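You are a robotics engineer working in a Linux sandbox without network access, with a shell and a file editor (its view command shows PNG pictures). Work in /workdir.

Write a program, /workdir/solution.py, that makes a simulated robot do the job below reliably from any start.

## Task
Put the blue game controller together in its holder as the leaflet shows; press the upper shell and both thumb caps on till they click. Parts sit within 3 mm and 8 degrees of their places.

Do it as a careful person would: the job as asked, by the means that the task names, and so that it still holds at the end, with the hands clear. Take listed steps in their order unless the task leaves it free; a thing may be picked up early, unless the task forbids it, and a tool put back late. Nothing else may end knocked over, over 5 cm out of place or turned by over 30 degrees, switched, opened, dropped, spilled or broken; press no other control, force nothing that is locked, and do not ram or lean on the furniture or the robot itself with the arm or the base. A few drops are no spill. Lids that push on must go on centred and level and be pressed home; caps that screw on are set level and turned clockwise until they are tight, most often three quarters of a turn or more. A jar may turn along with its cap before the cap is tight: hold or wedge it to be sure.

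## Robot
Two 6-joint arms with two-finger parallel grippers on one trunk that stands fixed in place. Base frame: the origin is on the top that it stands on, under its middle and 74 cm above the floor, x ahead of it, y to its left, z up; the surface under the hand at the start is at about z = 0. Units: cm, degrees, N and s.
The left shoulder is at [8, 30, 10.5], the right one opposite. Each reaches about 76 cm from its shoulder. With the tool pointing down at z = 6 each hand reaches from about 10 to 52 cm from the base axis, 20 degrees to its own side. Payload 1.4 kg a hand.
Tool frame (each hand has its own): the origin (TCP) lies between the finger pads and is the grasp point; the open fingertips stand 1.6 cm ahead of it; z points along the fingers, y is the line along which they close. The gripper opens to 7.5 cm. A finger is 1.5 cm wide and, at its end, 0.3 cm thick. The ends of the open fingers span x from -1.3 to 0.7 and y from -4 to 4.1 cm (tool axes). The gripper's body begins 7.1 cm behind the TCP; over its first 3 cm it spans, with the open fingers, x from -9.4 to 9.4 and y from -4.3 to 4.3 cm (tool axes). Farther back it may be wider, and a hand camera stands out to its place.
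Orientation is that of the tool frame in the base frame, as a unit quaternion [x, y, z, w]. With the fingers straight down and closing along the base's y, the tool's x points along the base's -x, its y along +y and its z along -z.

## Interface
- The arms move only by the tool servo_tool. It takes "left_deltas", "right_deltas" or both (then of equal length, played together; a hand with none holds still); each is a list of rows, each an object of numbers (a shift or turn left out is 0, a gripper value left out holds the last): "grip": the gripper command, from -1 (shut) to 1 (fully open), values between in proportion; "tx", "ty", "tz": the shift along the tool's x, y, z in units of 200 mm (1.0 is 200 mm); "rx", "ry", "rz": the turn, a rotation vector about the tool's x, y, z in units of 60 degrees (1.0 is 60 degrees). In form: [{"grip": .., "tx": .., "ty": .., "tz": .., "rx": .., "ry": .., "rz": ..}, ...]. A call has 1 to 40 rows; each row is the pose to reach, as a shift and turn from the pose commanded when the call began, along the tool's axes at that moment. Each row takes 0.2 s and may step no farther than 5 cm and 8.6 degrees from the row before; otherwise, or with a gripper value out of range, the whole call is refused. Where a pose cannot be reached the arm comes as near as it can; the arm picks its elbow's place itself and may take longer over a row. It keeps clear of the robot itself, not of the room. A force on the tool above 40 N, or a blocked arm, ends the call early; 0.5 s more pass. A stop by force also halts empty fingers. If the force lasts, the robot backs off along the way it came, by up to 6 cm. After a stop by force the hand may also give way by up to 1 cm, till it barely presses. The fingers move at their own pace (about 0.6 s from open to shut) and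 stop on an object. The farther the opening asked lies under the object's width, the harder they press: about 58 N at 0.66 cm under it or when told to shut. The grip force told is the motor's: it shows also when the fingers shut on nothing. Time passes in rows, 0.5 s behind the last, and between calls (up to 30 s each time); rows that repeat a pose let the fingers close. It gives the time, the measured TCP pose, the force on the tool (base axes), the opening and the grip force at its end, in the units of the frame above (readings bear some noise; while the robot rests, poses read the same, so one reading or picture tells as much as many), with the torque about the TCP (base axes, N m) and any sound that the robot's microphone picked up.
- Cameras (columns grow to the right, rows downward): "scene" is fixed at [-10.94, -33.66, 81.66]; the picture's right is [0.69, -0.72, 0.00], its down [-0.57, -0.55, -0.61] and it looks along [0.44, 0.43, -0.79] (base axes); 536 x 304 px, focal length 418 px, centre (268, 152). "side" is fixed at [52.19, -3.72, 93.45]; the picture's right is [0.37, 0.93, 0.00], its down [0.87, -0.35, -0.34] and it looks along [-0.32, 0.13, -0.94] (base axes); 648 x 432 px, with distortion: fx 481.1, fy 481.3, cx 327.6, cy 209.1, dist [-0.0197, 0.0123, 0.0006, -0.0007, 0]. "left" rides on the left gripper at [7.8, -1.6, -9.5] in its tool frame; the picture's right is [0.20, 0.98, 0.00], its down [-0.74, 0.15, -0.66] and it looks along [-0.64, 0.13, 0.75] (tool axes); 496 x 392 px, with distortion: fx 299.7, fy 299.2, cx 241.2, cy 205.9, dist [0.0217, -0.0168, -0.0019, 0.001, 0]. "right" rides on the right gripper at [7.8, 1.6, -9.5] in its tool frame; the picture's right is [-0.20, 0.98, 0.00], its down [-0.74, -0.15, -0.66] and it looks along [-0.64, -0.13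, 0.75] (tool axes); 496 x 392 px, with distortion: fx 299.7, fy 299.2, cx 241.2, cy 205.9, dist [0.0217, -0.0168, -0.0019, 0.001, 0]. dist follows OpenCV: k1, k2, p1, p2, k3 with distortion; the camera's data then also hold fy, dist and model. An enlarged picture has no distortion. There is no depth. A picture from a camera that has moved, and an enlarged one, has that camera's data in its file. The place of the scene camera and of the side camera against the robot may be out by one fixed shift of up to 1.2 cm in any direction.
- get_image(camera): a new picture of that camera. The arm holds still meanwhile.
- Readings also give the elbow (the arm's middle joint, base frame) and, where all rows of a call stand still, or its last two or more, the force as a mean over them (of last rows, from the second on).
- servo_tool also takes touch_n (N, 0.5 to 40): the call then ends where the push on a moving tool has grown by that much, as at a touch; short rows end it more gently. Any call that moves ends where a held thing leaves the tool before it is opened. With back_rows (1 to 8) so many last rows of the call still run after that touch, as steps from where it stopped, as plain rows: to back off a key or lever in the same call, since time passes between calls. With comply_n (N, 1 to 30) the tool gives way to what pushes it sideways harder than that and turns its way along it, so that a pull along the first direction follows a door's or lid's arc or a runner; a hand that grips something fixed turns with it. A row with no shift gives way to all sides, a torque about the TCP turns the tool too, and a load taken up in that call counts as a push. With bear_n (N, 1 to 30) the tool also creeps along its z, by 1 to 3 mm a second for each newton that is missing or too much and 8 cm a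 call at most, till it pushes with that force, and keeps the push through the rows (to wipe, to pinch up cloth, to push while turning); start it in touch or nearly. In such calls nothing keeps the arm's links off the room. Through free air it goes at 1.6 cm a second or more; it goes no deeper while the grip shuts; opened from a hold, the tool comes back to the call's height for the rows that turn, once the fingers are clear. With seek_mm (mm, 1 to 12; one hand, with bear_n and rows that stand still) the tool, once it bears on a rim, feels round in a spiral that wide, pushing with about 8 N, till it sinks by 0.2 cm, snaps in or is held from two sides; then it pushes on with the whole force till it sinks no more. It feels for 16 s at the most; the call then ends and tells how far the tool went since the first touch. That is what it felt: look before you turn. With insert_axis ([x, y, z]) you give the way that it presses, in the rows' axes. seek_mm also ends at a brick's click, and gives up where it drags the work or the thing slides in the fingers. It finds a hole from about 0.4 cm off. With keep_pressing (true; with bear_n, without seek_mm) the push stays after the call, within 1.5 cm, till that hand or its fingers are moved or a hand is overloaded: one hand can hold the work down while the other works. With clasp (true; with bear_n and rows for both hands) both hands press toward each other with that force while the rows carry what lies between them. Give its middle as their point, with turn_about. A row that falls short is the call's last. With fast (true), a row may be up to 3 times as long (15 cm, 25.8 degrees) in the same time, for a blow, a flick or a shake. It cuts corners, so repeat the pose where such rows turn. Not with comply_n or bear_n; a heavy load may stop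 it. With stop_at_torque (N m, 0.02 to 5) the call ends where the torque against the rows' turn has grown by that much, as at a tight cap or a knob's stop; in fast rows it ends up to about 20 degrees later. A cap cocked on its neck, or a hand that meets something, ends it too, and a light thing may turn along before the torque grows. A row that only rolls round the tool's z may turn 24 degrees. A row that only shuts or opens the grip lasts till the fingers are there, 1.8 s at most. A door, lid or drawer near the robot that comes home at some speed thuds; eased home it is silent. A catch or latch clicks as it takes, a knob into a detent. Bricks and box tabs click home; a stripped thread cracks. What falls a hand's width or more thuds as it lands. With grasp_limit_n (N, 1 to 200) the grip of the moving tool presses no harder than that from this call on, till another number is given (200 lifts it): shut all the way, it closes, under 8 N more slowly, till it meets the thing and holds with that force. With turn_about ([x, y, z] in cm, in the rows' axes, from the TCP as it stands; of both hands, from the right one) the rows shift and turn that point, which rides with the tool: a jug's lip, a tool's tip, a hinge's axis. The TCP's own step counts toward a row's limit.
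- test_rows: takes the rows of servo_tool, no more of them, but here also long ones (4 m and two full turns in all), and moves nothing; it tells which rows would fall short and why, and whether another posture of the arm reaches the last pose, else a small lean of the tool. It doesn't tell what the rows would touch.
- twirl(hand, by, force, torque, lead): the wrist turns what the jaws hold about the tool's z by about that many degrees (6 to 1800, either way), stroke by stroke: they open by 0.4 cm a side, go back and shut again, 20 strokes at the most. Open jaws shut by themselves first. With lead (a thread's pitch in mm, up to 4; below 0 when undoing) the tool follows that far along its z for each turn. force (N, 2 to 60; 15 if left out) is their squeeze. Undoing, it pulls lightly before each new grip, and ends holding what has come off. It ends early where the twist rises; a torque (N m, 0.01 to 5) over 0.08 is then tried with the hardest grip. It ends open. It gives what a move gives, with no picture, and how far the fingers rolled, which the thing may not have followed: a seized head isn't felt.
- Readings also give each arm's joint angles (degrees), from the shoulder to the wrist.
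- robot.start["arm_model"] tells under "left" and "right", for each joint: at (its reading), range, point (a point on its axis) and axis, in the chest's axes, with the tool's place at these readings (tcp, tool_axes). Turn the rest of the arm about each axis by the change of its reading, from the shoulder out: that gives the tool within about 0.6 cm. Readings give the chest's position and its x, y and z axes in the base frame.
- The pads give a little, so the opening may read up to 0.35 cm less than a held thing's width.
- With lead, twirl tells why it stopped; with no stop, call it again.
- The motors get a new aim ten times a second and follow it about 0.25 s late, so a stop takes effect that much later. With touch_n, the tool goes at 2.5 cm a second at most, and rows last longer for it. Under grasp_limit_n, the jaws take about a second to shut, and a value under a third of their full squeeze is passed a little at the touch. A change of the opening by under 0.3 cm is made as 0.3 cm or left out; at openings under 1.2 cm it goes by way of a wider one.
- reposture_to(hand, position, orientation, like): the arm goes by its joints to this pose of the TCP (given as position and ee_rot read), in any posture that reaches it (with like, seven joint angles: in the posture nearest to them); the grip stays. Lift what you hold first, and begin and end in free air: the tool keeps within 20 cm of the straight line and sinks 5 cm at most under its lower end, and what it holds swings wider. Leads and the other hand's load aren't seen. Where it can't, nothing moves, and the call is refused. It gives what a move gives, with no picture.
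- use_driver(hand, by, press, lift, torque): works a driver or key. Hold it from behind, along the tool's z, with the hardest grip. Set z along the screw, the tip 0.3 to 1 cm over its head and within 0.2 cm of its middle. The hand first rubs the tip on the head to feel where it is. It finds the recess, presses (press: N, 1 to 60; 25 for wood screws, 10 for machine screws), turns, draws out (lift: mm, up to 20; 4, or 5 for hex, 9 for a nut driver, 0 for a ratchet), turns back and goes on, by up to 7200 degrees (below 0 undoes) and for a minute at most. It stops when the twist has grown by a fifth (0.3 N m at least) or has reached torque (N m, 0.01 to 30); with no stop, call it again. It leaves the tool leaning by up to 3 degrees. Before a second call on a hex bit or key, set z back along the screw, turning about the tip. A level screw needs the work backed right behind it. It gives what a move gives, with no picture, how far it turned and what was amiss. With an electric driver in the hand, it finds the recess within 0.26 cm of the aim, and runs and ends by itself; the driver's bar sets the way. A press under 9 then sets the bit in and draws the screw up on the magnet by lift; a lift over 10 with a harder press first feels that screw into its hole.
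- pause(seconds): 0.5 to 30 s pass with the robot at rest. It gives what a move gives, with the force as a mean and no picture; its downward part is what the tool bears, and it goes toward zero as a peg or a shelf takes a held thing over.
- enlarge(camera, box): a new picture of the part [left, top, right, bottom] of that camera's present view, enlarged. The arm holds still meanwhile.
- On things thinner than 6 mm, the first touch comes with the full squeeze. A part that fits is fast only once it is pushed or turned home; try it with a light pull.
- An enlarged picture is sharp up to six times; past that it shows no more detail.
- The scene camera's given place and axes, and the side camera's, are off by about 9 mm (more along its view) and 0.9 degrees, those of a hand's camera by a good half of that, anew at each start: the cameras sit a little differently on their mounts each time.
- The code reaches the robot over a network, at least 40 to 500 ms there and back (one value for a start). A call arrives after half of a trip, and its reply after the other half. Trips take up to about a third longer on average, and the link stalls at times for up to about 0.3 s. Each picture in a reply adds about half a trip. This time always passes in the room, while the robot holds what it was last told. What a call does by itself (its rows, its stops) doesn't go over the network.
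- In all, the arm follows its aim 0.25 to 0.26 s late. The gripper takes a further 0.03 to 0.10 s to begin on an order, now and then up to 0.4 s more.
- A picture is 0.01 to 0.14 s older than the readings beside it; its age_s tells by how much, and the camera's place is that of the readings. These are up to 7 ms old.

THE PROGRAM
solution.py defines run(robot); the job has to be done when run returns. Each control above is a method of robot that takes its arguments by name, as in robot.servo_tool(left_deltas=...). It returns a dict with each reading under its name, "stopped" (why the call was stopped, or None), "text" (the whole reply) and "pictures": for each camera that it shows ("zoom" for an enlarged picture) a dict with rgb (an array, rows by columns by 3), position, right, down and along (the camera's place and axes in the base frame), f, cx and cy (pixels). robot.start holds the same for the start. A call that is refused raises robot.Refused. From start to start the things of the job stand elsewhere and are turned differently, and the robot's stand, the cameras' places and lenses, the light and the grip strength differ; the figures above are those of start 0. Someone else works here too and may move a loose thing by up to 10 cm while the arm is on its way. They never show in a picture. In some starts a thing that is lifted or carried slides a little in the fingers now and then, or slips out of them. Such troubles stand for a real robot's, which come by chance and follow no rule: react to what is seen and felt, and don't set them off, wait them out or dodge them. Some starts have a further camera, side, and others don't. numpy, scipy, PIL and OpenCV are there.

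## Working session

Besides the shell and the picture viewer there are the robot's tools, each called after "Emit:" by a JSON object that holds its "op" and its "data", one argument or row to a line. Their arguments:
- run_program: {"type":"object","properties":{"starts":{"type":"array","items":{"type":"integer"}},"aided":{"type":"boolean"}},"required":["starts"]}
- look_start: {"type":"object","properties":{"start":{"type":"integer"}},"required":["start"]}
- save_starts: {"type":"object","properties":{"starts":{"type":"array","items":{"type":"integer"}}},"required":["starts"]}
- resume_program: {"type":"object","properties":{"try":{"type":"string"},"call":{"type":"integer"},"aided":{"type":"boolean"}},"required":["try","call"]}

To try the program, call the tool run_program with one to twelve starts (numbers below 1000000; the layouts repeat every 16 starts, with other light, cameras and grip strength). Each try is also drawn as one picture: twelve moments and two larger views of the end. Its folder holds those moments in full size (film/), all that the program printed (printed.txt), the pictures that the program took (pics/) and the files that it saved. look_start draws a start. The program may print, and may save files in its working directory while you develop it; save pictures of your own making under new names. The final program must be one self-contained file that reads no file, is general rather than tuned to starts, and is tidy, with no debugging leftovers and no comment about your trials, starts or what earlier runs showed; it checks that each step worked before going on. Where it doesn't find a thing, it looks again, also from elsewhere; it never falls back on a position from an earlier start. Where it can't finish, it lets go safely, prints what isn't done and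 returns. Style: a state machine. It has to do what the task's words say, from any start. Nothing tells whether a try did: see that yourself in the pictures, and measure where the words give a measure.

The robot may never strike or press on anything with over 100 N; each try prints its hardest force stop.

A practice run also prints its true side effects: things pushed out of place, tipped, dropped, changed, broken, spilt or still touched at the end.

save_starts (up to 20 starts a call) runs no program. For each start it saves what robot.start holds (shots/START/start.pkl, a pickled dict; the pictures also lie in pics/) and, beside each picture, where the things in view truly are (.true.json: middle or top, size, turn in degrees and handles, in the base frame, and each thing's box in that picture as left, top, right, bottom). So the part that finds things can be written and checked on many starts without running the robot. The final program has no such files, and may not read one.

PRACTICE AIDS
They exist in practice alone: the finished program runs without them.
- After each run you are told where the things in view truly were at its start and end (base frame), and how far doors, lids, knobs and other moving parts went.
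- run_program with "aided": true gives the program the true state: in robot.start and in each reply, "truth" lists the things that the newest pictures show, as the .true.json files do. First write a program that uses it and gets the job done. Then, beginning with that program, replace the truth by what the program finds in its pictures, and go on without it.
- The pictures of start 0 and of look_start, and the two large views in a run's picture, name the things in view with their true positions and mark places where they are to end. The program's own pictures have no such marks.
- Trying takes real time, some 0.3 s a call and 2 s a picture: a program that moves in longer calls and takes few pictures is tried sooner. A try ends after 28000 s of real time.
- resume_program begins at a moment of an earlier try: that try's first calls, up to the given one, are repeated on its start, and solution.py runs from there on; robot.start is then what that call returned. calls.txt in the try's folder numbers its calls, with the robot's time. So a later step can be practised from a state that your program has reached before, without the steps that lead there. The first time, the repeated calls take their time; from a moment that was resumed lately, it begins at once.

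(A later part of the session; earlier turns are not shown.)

Emit:
{"op": "run_program", "data": {
  "starts": [100,101,102,103,104,105,106,107,108,109,110,111]
}}

```text
start 100: the program ran to its end; ended at 783 s after 673 calls; force stops 0; side effects: none; picture: runs/048_start100/film.png
truly, at the start (base frame, cm): red rumble motor middle [39.0, 39.5, 1.2], turned 83.0 degrees; yellow rumble motor middle [21.1, 39.5, 1.2], turned -130.0 degrees; battery pack middle [34.8, 30.7, 0.6], turned -79.0 degrees; controller board middle [36.0, 30.3, 2.2], turned 178.0 degrees; cross key middle [34.5, -3.1, 0.9], turned -56.0 degrees; orange key row middle [27.1, -5.9, 0.9], turned -124.0 degrees; upper controller shell middle [19.7, 13.4, 1.0], turned -172.0 degrees; thumb cap middle [48.1, 7.7, 0.9], turned -91.0 degrees; thumb cap middle [48.7, 20.3, 0.9], turned 156.0 degrees; small board rest middle [46.5, 31.0, 0.7], turned -90.0 degrees; key switch middle [32.8, -30.5, 0.8], turned -90.0 degrees; keypad board middle [47.0, -35.0, 2.4], turned -90.0 degrees; key switch middle [33.2, -35.5, 0.8], turned -90.0 degrees; long board rest middle [47.0, -35.0, 0.7], turned -90.0 degrees; lower controller shell middle [36.8, 12.0, 1.7], turned -90.0 degrees; keypad case middle [36.2, -50.0, 1.0], turned -90.0 degrees
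truly, at the end (base frame, cm): red rumble motor middle [34.2, 17.9, 2.1], turned 73.0 degrees; yellow rumble motor middle [34.2, 6.0, 2.1], turned -9.0 degrees; battery pack middle [38.4, 12.0, 1.5], turned -90.0 degrees; controller board middle [38.4, 12.0, 3.2], turned -90.0 degrees; cross key middle [37.6, 12.0, 3.2], turned 89.0 degrees; orange key row middle [39.8, 11.9, 3.2], turned -90.0 degrees; upper controller shell middle [36.7, 12.0, 2.8], turned -90.0 degrees; thumb cap middle [38.5, 17.0, 4.3], turned -134.0 degrees; thumb cap middle [38.4, 7.0, 4.3], turned -84.0 degrees; small board rest middle [46.5, 31.0, 0.7], turned -90.0 degrees; keypad board middle [47.0, -35.0, 2.4], turned -90.0 degrees; key switch middle [33.2, -35.5, 0.8], turned -90.0 degrees; long board rest middle [47.0, -35.0, 0.7], turned -90.0 degrees; lower controller shell middle [36.7, 12.0, 1.7], turned -90.0 degrees; keypad case middle [36.2, -50.0, 1.0], turned -90.0 degrees; leaflet middle [62.6, 15.8, 13.3], turned -89.0 degrees
the controller is assembled

start 101: the program ran to its end; ended at 796 s after 673 calls; force stops 0; side effects: none; picture: runs/048_start101/film.png
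truly, at the start (base frame, cm): red rumble motor middle [12.6, -0.5, 1.2], turned 64.0 degrees; yellow rumble motor middle [25.0, 39.2, 1.2], turned -55.0 degrees; battery pack middle [23.4, 5.5, 0.6], turned 101.0 degrees; controller board middle [44.3, 36.4, 2.0], turned 112.0 degrees; cross key middle [24.7, 17.8, 0.9], turned 168.0 degrees; orange key row middle [59.8, -13.0, 0.9], turned -153.0 degrees; upper controller shell middle [32.6, -8.7, 1.0], turned -107.0 degrees; thumb cap middle [47.0, 5.5, 0.9], turned 83.0 degrees; thumb cap middle [15.6, 7.7, 0.9], turned 145.0 degrees; small board rest middle [44.7, 28.6, 0.7], turned -102.0 degrees; key switch middle [32.8, -30.5, 0.8], turned -90.0 degrees; keypad board middle [47.0, -35.0, 2.4], turned -90.0 degrees; key switch middle [33.2, -25.5, 0.8], turned -90.0 degrees; key switch middle [33.2, -35.5, 0.8], turned -90.0 degrees; key switch middle [27.4, -30.5, 0.8], turned -90.0 degrees; key switch middle [27.0, -25.5, 0.8], turned -90.0 degrees
truly, at the end (base frame, cm): red rumble motor middle [34.3, 18.0, 2.1], turned 110.0 degrees; yellow rumble motor middle [34.4, 6.1, 2.1], turned -68.0 degrees; battery pack middle [38.5, 12.0, 1.5], turned 90.0 degrees; controller board middle [38.5, 12.0, 3.2], turned -89.0 degrees; cross key middle [37.7, 12.0, 3.2], turned -179.0 degrees; orange key row middle [40.0, 12.0, 3.2], turned -89.0 degrees; upper controller shell middle [36.8, 12.0, 2.8], turned -90.0 degrees; thumb cap middle [38.4, 17.0, 4.3], turned 38.0 degrees; thumb cap middle [38.6, 7.0, 4.3], turned -155.0 degrees; small board rest middle [44.7, 28.6, 0.7], turned -102.0 degrees; key switch middle [32.8, -30.5, 0.8], turned -90.0 degrees; key switch middle [33.2, -25.5, 0.8], turned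 -90.0 degrees; keypad board middle [47.0, -35.0, 2.4], turned -90.0 degrees; key switch middle [33.2, -35.5, 0.8], turned -90.0 degrees; long board rest middle [47.0, -35.0, 0.7], turned -90.0 degrees; key switch middle [27.4, -30.5, 0.8], turned -90.0 degrees
the controller is assembled

start 102: the program ran to its end; ended at 661 s after 638 calls; force stops 0; side effects: none; picture: runs/048_start102/film.png
truly, at the start (base frame, cm): red rumble motor middle [42.4, -2.8, 1.2], turned 23.0 degrees; yellow rumble motor middle [18.1, 19.4, 1.2], turned 71.0 degrees; battery pack middle [36.7, 25.6, 0.6], turned 65.0 degrees; controller board middle [21.2, 9.1, 1.1], turned 73.0 degrees; cross key middle [13.9, 7.4, 0.9], turned 14.0 degrees; orange key row middle [29.2, -12.9, 0.9], turned 34.0 degrees; upper controller shell middle [40.5, -13.9, 1.0], turned -94.0 degrees; thumb cap middle [27.0, -2.1, 0.9], turned 95.0 degrees; thumb cap middle [49.0, 16.3, 0.9], turned -34.0 degrees; small board rest middle [46.5, 31.0, 0.7], turned -90.0 degrees; key switch middle [32.8, -30.5, 0.8], turned -90.0 degrees; keypad board middle [47.0, -35.0, 2.4], turned -90.0 degrees; key switch middle [33.2, -35.5, 0.8], turned -90.0 degrees; long board rest middle [47.0, -35.0, 0.7], turned -90.0 degrees; key switch middle [27.0, -25.5, 0.8], turned -90.0 degrees; lower controller shell middle [36.8, 12.0, 1.7], turned -90.0 degrees
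truly, at the end (base frame, cm): red rumble motor middle [34.2, 17.9, 2.1], turned 113.0 degrees; yellow rumble motor middle [34.3, 6.1, 2.1], turned 55.0 degrees; battery pack middle [38.4, 12.0, 1.5], turned 90.0 degrees; controller board middle [38.4, 12.0, 3.2], turned -90.0 degrees; cross key middle [37.6, 12.0, 3.2], turned 90.0 degrees; orange key row middle [39.9, 11.9, 3.2], turned 90.0 degrees; upper controller shell middle [36.7, 12.0, 2.8], turned -90.0 degrees; thumb cap middle [38.5, 17.0, 4.3], turned 126.0 degrees; thumb cap middle [38.4, 7.0, 4.3], turned 87.0 degrees; small board rest middle [46.5, 31.0, 0.7], turned -90.0 degrees; key switch middle [32.8, -30.5, 0.8], turned -90.0 degrees; keypad board middle [47.0, -35.0, 2.4], turned -90.0 degrees; key switch middle [33.2, -25.5, 0.8], turned -90.0 degrees; key switch middle [33.2, -35.5, 0.8], turned -90.0 degrees; long board rest middle [47.0, -35.0, 0.7], turned -90.0 degrees; key switch middle [27.0, -25.5, 0.8], turned -90.0 degrees
the controller is assembled

start 103: the program ran to its end; ended at 994 s after 673 calls; force stops 0; side effects: none; picture: runs/048_start103/film.png
truly, at the start (base frame, cm): red rumble motor middle [16.6, 0.3, 1.2], turned 105.0 degrees; yellow rumble motor middle [45.6, 20.8, 1.2], turned 177.0 degrees; battery pack middle [30.4, 39.7, 0.6], turned -94.0 degrees; controller board middle [18.3, 30.5, 1.1], turned -88.0 degrees; cross key middle [13.1, 24.4, 0.9], turned -93.0 degrees; orange key row middle [28.1, 10.0, 0.9], turned -105.0 degrees; upper controller shell middle [35.4, -6.4, 1.0], turned -86.0 degrees; thumb cap middle [37.1, -23.3, 0.9], turned -83.0 degrees; thumb cap middle [23.3, -9.0, 0.9], turned 172.0 degrees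; small board rest middle [46.5, 31.0, 0.7], turned -90.0 degrees; key switch middle [32.8, -30.5, 0.8], turned -90.0 degrees; keypad board middle [47.0, -35.0, 2.4], turned -90.0 degrees; key switch middle [33.2, -25.5, 0.8], turned -90.0 degrees; key switch middle [33.2, -35.5, 0.8], turned -90.0 degrees; long board rest middle [47.0, -35.0, 0.7], turned -90.0 degrees; key switch middle [27.4, -30.5, 0.8], turned -90.0 degrees
truly, at the end (base frame, cm): red rumble motor middle [34.3, 18.0, 2.1], turned 147.0 degrees; yellow rumble motor middle [34.2, 6.2, 2.1], turned -138.0 degrees; battery pack middle [38.4, 12.1, 1.5], turned -90.0 degrees; controller board middle [38.4, 12.0, 3.2], turned -91.0 degrees; cross key middle [37.6, 12.0, 3.2], turned -1.0 degrees; orange key row middle [39.9, 12.0, 3.2], turned -91.0 degrees; upper controller shell middle [36.7, 12.1, 2.8], turned -90.0 degrees; thumb cap middle [38.4, 7.0, 4.3], turned 52.0 degrees; thumb cap middle [38.5, 17.0, 4.3], turned 127.0 degrees; small board rest middle [46.5, 31.0, 0.7], turned -90.0 degrees; key switch middle [32.8, -30.5, 0.8], turned -90.0 degrees; keypad board middle [47.0, -35.0, 2.4], turned -90.0 degrees; key switch middle [33.2, -25.5, 0.8], turned -90.0 degrees; key switch middle [33.2, -35.5, 0.8], turned -90.0 degrees; long board rest middle [47.0, -35.0, 0.7], turned -90.0 degrees; key switch middle [27.4, -30.5, 0.8], turned -90.0 degrees
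the controller is assembled

start 104: the program ran to its end; ended at 1021 s after 854 calls; force stops 0; side effects: none; picture: runs/048_start104/film.png
truly, at the start (base frame, cm): red rumble motor middle [31.7, 0.2, 1.2], turned 5.0 degrees; yellow rumble motor middle [26.0, 32.3, 1.2], turned -80.0 degrees; battery pack middle [34.9, 25.9, 0.6], turned 16.0 degrees; controller board middle [15.0, 24.5, 1.1], turned 93.0 degrees; cross key middle [16.0, 6.4, 0.9], turned -84.0 degrees; orange key row middle [13.9, -9.3, 0.9], turned 161.0 degrees; upper controller shell middle [33.2, -17.4, 1.0], turned -5.0 degrees; thumb cap middle [45.5, 5.5, 0.9], turned -147.0 degrees; thumb cap middle [44.0, 11.3, 0.9], turned -25.0 degrees; small board rest middle [41.5, 31.0, 0.7], turned -90.0 degrees; keypad board middle [42.0, -35.0, 2.4], turned -90.0 degrees; key switch middle [28.2, -25.5, 0.8], turned -90.0 degrees; key switch middle [22.0, -25.5, 0.8], turned -90.0 degrees; lower controller shell middle [31.8, 12.0, 1.7], turned -90.0 degrees; keypad case middle [31.2, -50.0, 1.0], turned -90.0 degrees; leaflet middle [58.6, 12.0, 13.3], turned -90.0 degrees
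truly, at the end (base frame, cm): controller board middle [33.5, 12.1, 3.2], turned -90.0 degrees; cross key middle [32.6, 12.1, 3.2], turned 0.0 degrees; orange key row middle [34.9, 12.1, 3.2], turned 89.0 degrees; upper controller shell middle [31.8, 12.1, 2.8], turned -90.0 degrees; thumb cap middle [33.5, 17.1, 4.3], turned -42.0 degrees; thumb cap middle [33.5, 7.1, 4.3], turned -101.0 degrees; small board rest middle [41.5, 31.0, 0.7], turned -90.0 degrees; keypad board middle [42.0, -35.0, 2.4], turned -90.0 degrees; key switch middle [28.2, -25.5, 0.8], turned -90.0 degrees; key switch middle [22.0, -25.5, 0.8], turned -90.0 degrees; lower controller shell middle [31.8, 12.1, 1.7], turned -90.0 degrees; keypad case middle [31.2, -50.0, 1.0], turned -90.0 degrees; leaflet middle [58.6, 12.0, 13.3], turned -90.0 degrees; leaflet middle [58.6, -50.0, 13.3], turned -90.0 degrees; thumb cap rest middle [44.0, -5.0, 0.7], turned -90.0 degrees
right thumb cap: the right thumb cap has gone from under the hand
right thumb cap: the right thumb cap isn't where it was seen
right thumb cap: the right thumb cap isn't where it was seen
right thumb cap: not found
the controller is assembled

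start 105: the program ran to its end; ended at 531 s after 556 calls; force stops 0; side effects: none; picture: runs/048_start105/film.png
truly, at the start (base frame, cm): red rumble motor middle [38.8, 36.4, 1.2], turned 155.0 degrees; yellow rumble motor middle [49.4, 15.3, 1.2], turned -8.0 degrees; battery pack middle [46.4, 25.4, 0.6], turned 115.0 degrees; controller board middle [20.9, 25.8, 1.1], turned -4.0 degrees; cross key middle [38.9, 29.6, 0.9], turned -44.0 degrees; orange key row middle [11.5, 5.1, 0.9], turned 11.0 degrees; upper controller shell middle [34.2, -4.0, 1.0], turned 31.0 degrees; thumb cap middle [46.9, -11.2, 0.9], turned 75.0 degrees; thumb cap middle [24.7, 18.3, 0.9], turned -88.0 degrees; keypad board middle [47.0, -30.0, 2.4], turned -90.0 degrees; key switch middle [33.2, -30.5, 0.8], turned -90.0 degrees; long board rest middle [47.0, -30.0, 0.7], turned -90.0 degrees; key switch middle [32.8, -25.5, 0.8], turned -90.0 degrees; small board rest middle [46.5, 36.0, 0.7], turned -90.0 degrees; key switch middle [33.2, -20.5, 0.8], turned -90.0 degrees; lower controller shell middle [36.8, 17.0, 1.7], turned -90.0 degrees
truly, at the end (base frame, cm): red rumble motor middle [34.3, 23.0, 2.1], turned 141.0 degrees; battery pack middle [38.5, 17.0, 1.5], turned 90.0 degrees; controller board middle [38.5, 17.0, 3.2], turned -90.0 degrees; cross key middle [37.7, 17.0, 3.2], turned -90.0 degrees; orange key row middle [39.9, 17.0, 3.2], turned 90.0 degrees; upper controller shell middle [36.8, 17.0, 2.8], turned -90.0 degrees; thumb cap middle [38.5, 12.0, 4.3], turned 165.0 degrees; thumb cap middle [38.5, 22.0, 4.3], turned -59.0 degrees; keypad board middle [47.0, -30.0, 2.4], turned -90.0 degrees; key switch middle [33.2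, -30.5, 0.8], turned -90.0 degrees; long board rest middle [47.0, -30.0, 0.7], turned -90.0 degrees; key switch middle [32.8, -25.5, 0.8], turned -90.0 degrees; small board rest middle [46.5, 36.0, 0.7], turned -90.0 degrees; key switch middle [33.2, -20.5, 0.8], turned -90.0 degrees; lower controller shell middle [36.8, 17.0, 1.7], turned -90.0 degrees; key switch middle [27.0, -30.5, 0.8], turned -90.0 degrees
cross key: the cross key isn't where it was seen
the controller is assembled

start 106: the program ran to its end; ended at 611 s after 585 calls; force stops 0; side effects: none; picture: runs/048_start106/film.png
truly, at the start (base frame, cm): red rumble motor middle [18.4, -0.4, 1.2], turned 168.0 degrees; yellow rumble motor middle [41.9, 26.0, 1.2], turned 65.0 degrees; battery pack middle [16.9, 14.2, 0.6], turned -94.0 degrees; controller board middle [54.5, 40.7, 1.1], turned 159.0 degrees; cross key middle [25.1, -4.7, 0.9], turned 128.0 degrees; orange key row middle [44.7, 4.5, 0.9], turned -128.0 degrees; upper controller shell middle [35.8, -9.6, 1.0], turned -99.0 degrees; thumb cap middle [20.7, 21.2, 0.9], turned 47.0 degrees; thumb cap middle [45.7, -1.4, 0.9], turned 115.0 degrees; keypad board middle [47.0, -35.0, 2.4], turned -90.0 degrees; key switch middle [33.2, -35.5, 0.8], turned -90.0 degrees; small board rest middle [49.5, 33.1, 0.7], turned -89.0 degrees; key switch middle [27.0, -25.5, 0.8], turned -90.0 degrees; lower controller shell middle [36.8, 12.0, 1.7], turned -90.0 degrees; keypad case middle [36.2, -50.0, 1.0], turned -90.0 degrees; thumb cap rest middle [49.0, -5.0, 0.7], turned -90.0 degrees
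truly, at the end (base frame, cm): red rumble motor middle [34.3, 17.8, 2.1], turned -163.0 degrees; yellow rumble motor middle [34.3, 6.0, 2.1], turned 35.0 degrees; battery pack middle [38.4, 12.0, 1.5], turned -90.0 degrees; controller board middle [38.4, 11.9, 3.2], turned -90.0 degrees; cross key middle [37.6, 11.9, 3.2], turned -180.0 degrees; orange key row middle [39.9, 11.9, 3.2], turned -91.0 degrees; upper controller shell middle [36.7, 11.9, 2.8], turned -90.0 degrees; thumb cap middle [38.4, 6.9, 4.3], turned 61.0 degrees; thumb cap middle [38.4, 16.9, 4.3], turned 99.0 degrees; keypad board middle [47.0, -35.0, 2.4], turned -90.0 degrees; key switch middle [33.2, -35.5, 0.8], turned -90.0 degrees; small board rest middle [49.5, 33.1, 0.7], turned -89.0 degrees; key switch middle [27.0, -25.5, 0.8], turned -90.0 degrees; lower controller shell middle [36.7, 11.9, 1.7], turned -90.0 degrees; keypad case middle [36.2, -50.0, 1.0], turned -90.0 degrees; thumb cap rest middle [49.0, -5.0, 0.7], turned -90.0 degrees
the controller is assembled

start 107: the program ran to its end; ended at 542 s after 571 calls; force stops 0; side effects: none; picture: runs/048_start107/film.png
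truly, at the start (base frame, cm): red rumble motor middle [13.5, 57.3, 1.2], turned -106.0 degrees; yellow rumble motor middle [38.7, 54.0, 1.2], turned 92.0 degrees; battery pack middle [21.2, 47.1, 0.6], turned -157.0 degrees; controller board middle [33.4, 65.6, 1.1], turned -143.0 degrees; cross key middle [27.4, 34.0, 0.9], turned 126.0 degrees; orange key row middle [17.7, 20.7, 0.9], turned 35.0 degrees; upper controller shell middle [36.4, 18.0, 1.0], turned 150.0 degrees; thumb cap middle [49.8, 46.8, 0.9], turned 6.0 degrees; thumb cap middle [17.9, 37.5, 0.9], turned -47.0 degrees; keypad case middle [36.2, -20.0, 1.0], turned -90.0 degrees; keypad battery middle [46.5, -43.5, 0.5], turned -90.0 degrees; keypad cover middle [27.0, -20.0, 0.6], turned -90.0 degrees; small board rest middle [40.3, 62.3, 0.7], turned -72.0 degrees; leaflet middle [63.6, -20.0, 13.3], turned -90.0 degrees; keypad board middle [47.0, -5.0, 2.4], turned -90.0 degrees; key switch middle [27.0, -5.5, 0.8], turned -90.0 degrees
truly, at the end (base frame, cm): yellow rumble motor middle [34.3, 36.2, 2.1], turned 119.0 degrees; battery pack middle [38.5, 42.0, 1.5], turned 90.0 degrees; controller board middle [38.5, 42.0, 3.2], turned -91.0 degrees; cross key middle [37.7, 42.0, 3.2], turned 90.0 degrees; orange key row middle [40.0, 42.0, 3.2], turned 90.0 degrees; upper controller shell middle [36.8, 42.0, 2.8], turned -90.0 degrees; thumb cap middle [38.6, 47.0, 4.3], turned -12.0 degrees; thumb cap middle [38.5, 37.0, 4.3], turned -123.0 degrees; keypad case middle [36.2, -20.0, 1.0], turned -90.0 degrees; keypad battery middle [46.5, -43.5, 0.5], turned -90.0 degrees; keypad cover middle [27.0, -20.0, 0.6], turned -90.0 degrees; small board rest middle [40.3, 62.2, 0.7], turned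 -71.0 degrees; leaflet middle [63.6, -20.0, 13.3], turned -90.0 degrees; keypad board middle [47.0, -5.0, 2.4], turned -90.0 degrees; key switch middle [27.0, -5.5, 0.8], turned -90.0 degrees; lower controller shell middle [36.8, 42.0, 1.7], turned -90.0 degrees
the controller is assembled

start 108: the program ran to its end; ended at 741 s after 700 calls; force stops 0; side effects: none; picture: runs/048_start108/film.png
truly, at the start (base frame, cm): red rumble motor middle [18.1, -6.0, 1.2], turned -178.0 degrees; yellow rumble motor middle [26.5, 13.9, 1.2], turned 137.0 degrees; battery pack middle [35.7, 36.7, 0.6], turned -159.0 degrees; controller board middle [20.3, 24.5, 1.1], turned -92.0 degrees; cross key middle [45.9, 5.8, 0.9], turned 115.0 degrees; orange key row middle [22.2, -12.5, 0.9], turned 6.0 degrees; upper controller shell middle [40.4, -9.4, 1.0], turned 88.0 degrees; thumb cap middle [27.0, -7.3, 0.9], turned -56.0 degrees; thumb cap middle [49.7, 11.4, 0.9], turned -116.0 degrees; small board rest middle [46.5, 31.0, 0.7], turned -90.0 degrees; key switch middle [32.8, -30.5, 0.8], turned -90.0 degrees; keypad board middle [47.0, -35.0, 2.4], turned -90.0 degrees; key switch middle [33.2, -25.5, 0.8], turned -90.0 degrees; key switch middle [33.2, -35.5, 0.8], turned -90.0 degrees; long board rest middle [47.0, -35.0, 0.7], turned -90.0 degrees; key switch middle [27.4, -30.5, 0.8], turned -90.0 degrees
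truly, at the end (base frame, cm): red rumble motor middle [34.2, 17.9, 2.1], turned -150.0 degrees; yellow rumble motor middle [34.2, 6.0, 2.1], turned 87.0 degrees; battery pack middle [38.4, 12.0, 1.5], turned 90.0 degrees; controller board middle [38.5, 12.0, 3.2], turned -91.0 degrees; cross key middle [37.7, 12.0, 3.2], turned 179.0 degrees; orange key row middle [39.9, 12.0, 3.2], turned 89.0 degrees; upper controller shell middle [36.7, 12.0, 2.8], turned -90.0 degrees; thumb cap middle [38.5, 17.0, 4.3], turned -116.0 degrees; thumb cap middle [38.4, 7.0, 4.3], turned 18.0 degrees; small board rest middle [46.5, 31.0, 0.7], turned -90.0 degrees; keypad board middle [47.0, -35.0, 2.4], turned -90.0 degrees; key switch middle [32.8, -30.5, 0.8], turned -90.0 degrees; long board rest middle [47.0, -35.0, 0.7], turned -90.0 degrees; key switch middle [33.2, -25.5, 0.8], turned -90.0 degrees; key switch middle [33.2, -35.5, 0.8], turned -90.0 degrees; key switch middle [27.4, -30.5, 0.8], turned -90.0 degrees
red motor: the red motor isn't where it was seen
yellow motor: stopped in row 4 (left hand): the held thing left the tool; the commanded pose is now the measured one
yellow motor: slipped out of the fingers
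the controller is assembled

start 109: the program ran to its end; ended at 646 s after 496 calls; force stops 0; side effects: none; picture: runs/048_start109/film.png
truly, at the start (base frame, cm): red rumble motor middle [28.4, 47.9, 1.2], turned 146.0 degrees; yellow rumble motor middle [16.1, 45.5, 1.2], turned 161.0 degrees; battery pack middle [16.8, 38.8, 0.6], turned -160.0 degrees; controller board middle [33.9, 35.9, 1.1], turned -171.0 degrees; cross key middle [27.1, 14.1, 0.9], turned 20.0 degrees; orange key row middle [24.8, 24.4, 0.9], turned 169.0 degrees; upper controller shell middle [30.1, -0.5, 1.0], turned -117.0 degrees; thumb cap middle [16.7, 17.0, 0.9], turned -53.0 degrees; thumb cap middle [26.2, 19.6, 0.9], turned -64.0 degrees; keypad board middle [47.0, -25.0, 2.4], turned -90.0 degrees; lower controller shell middle [36.8, 22.0, 1.7], turned -90.0 degrees; key switch middle [33.2, -25.5, 0.8], turned -90.0 degrees; long board rest middle [47.0, -25.0, 0.7], turned -90.0 degrees; keypad case middle [36.2, -40.0, 1.0], turned -90.0 degrees; key switch middle [32.8, -20.5, 0.8], turned -90.0 degrees; small board rest middle [46.5, 41.0, 0.7], turned -90.0 degrees
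truly, at the end (base frame, cm): red rumble motor middle [34.2, 28.0, 2.1], turned 177.0 degrees; battery pack middle [38.5, 22.1, 1.5], turned 90.0 degrees; controller board middle [38.5, 22.0, 3.2], turned -90.0 degrees; cross key middle [37.7, 22.0, 3.2], turned 90.0 degrees; orange key row middle [39.9, 22.1, 3.2], turned 90.0 degrees; upper controller shell middle [36.8, 22.1, 2.8], turned -90.0 degrees; thumb cap middle [38.5, 27.0, 4.3], turned -22.0 degrees; thumb cap middle [38.5, 17.0, 4.3], turned -64.0 degrees; keypad board middle [47.0, -25.0, 2.4], turned -90.0 degrees; lower controller shell middle [36.8, 22.1, 1.7], turned -90.0 degrees; key switch middle [33.2, -25.5, 0.8], turned -90.0 degrees; long board rest middle [47.0, -25.0, 0.7], turned -90.0 degrees; keypad case middle [36.2, -40.0, 1.0], turned -90.0 degrees; key switch middle [32.8, -20.5, 0.8], turned -90.0 degrees; small board rest middle [46.5, 41.0, 0.7], turned -90.0 degrees; key switch middle [27.0, -25.5, 0.8], turned -90.0 degrees
the controller is assembled

start 110: the program ran to its end; ended at 748 s after 550 calls; force stops 0; side effects: none; picture: runs/048_start110/film.png
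truly, at the start (base frame, cm): red rumble motor middle [23.6, 7.5, 1.2], turned 67.0 degrees; yellow rumble motor middle [28.5, 33.9, 1.2], turned -85.0 degrees; battery pack middle [17.2, 17.7, 0.6], turned -85.0 degrees; controller board middle [37.7, 30.8, 1.1], turned -180.0 degrees; cross key middle [14.5, 1.6, 0.9], turned -145.0 degrees; orange key row middle [45.6, 7.5, 0.9], turned 1.0 degrees; upper controller shell middle [38.6, -7.8, 1.0], turned 89.0 degrees; thumb cap middle [29.3, -4.7, 0.9], turned 112.0 degrees; thumb cap middle [23.9, 0.6, 0.9], turned -120.0 degrees; keypad board middle [47.0, -30.0, 2.4], turned -90.0 degrees; key switch middle [33.2, -30.5, 0.8], turned -90.0 degrees; long board rest middle [47.0, -30.0, 0.7], turned -90.0 degrees; small board rest middle [46.5, 36.0, 0.7], turned -90.0 degrees; lower controller shell middle [36.8, 17.0, 1.7], turned -90.0 degrees; key switch middle [27.0, -30.5, 0.8], turned -90.0 degrees; keypad case middle [36.2, -45.0, 1.0], turned -90.0 degrees
truly, at the end (base frame, cm): red rumble motor middle [34.3, 23.0, 2.1], turned 169.0 degrees; yellow rumble motor middle [34.4, 11.1, 2.1], turned -108.0 degrees; battery pack middle [38.5, 17.1, 1.5], turned -90.0 degrees; controller board middle [38.5, 17.0, 3.2], turned -90.0 degrees; cross key middle [37.6, 17.1, 3.2], turned -90.0 degrees; orange key row middle [40.0, 17.0, 3.2], turned -90.0 degrees; upper controller shell middle [36.8, 17.1, 2.8], turned -90.0 degrees; thumb cap middle [38.5, 12.0, 4.3], turned -144.0 degrees; thumb cap middle [38.5, 22.0, 4.3], turned -62.0 degrees; keypad board middle [47.0, -30.0, 2.4], turned -90.0 degrees; key switch middle [33.2, -30.5, 0.8], turned -90.0 degrees; long board rest middle [47.0, -30.0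, 0.7], turned -90.0 degrees; small board rest middle [46.5, 36.0, 0.7], turned -90.0 degrees; lower controller shell middle [36.8, 17.1, 1.7], turned -90.0 degrees; key switch middle [27.0, -30.5, 0.8], turned -90.0 degrees; keypad case middle [36.2, -45.0, 1.0], turned -90.0 degrees
the controller is assembled

start 111: the program ran to its end; ended at 831 s after 675 calls; force stops 0; side effects: none; picture: runs/048_start111/film.png
truly, at the start (base frame, cm): red rumble motor middle [25.1, 12.7, 1.2], turned 132.0 degrees; yellow rumble motor middle [25.4, 1.3, 1.2], turned -96.0 degrees; battery pack middle [58.7, 39.5, 0.6], turned 100.0 degrees; controller board middle [37.7, 33.9, 1.1], turned 164.0 degrees; cross key middle [18.6, -11.1, 0.9], turned -39.0 degrees; orange key row middle [15.0, 2.5, 0.9], turned -106.0 degrees; upper controller shell middle [40.0, -10.1, 1.0], turned -90.0 degrees; thumb cap middle [20.3, 5.7, 0.9], turned -108.0 degrees; thumb cap middle [51.2, -12.6, 0.9], turned 27.0 degrees; small board rest middle [46.5, 31.0, 0.7], turned -90.0 degrees; key switch middle [32.8, -30.5, 0.8], turned -90.0 degrees; key switch middle [33.2, -25.5, 0.8], turned -90.0 degrees; keypad board middle [47.0, -35.0, 2.4], turned -90.0 degrees; key switch middle [33.2, -35.5, 0.8], turned -90.0 degrees; long board rest middle [47.0, -35.0, 0.7], turned -90.0 degrees; key switch middle [27.4, -30.5, 0.8], turned -90.0 degrees
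truly, at the end (base frame, cm): red rumble motor middle [34.3, 18.0, 2.1], turned 148.0 degrees; yellow rumble motor middle [34.3, 6.1, 2.1], turned -69.0 degrees; controller board middle [38.5, 12.0, 3.2], turned -91.0 degrees; cross key middle [37.7, 12.0, 3.2], turned 90.0 degrees; orange key row middle [40.0, 12.0, 3.2], turned -90.0 degrees; upper controller shell middle [36.8, 12.1, 2.8], turned -90.0 degrees; thumb cap middle [38.6, 17.0, 4.3], turned -81.0 degrees; thumb cap middle [38.4, 7.0, 4.3], turned -155.0 degrees; small board rest middle [46.5, 31.0, 0.7], turned -90.0 degrees; keypad board middle [47.0, -35.0, 2.4], turned -90.0 degrees; key switch middle [33.2, -25.5, 0.8], turned -90.0 degrees; key switch middle [32.8, -30.5, 0.8], turned -90.0 degrees; key switch middle [33.2, -35.5, 0.8], turned -90.0 degrees; key switch middle [27.4, -30.5, 0.8], turned -90.0 degrees; key switch middle [27.0, -25.5, 0.8], turned -90.0 degrees; key switch middle [27.0, -35.5, 0.8], turned -90.0 degrees
the controller is assembled
```

```bash
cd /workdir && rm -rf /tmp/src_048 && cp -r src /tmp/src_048
```

```text
(no output)
```

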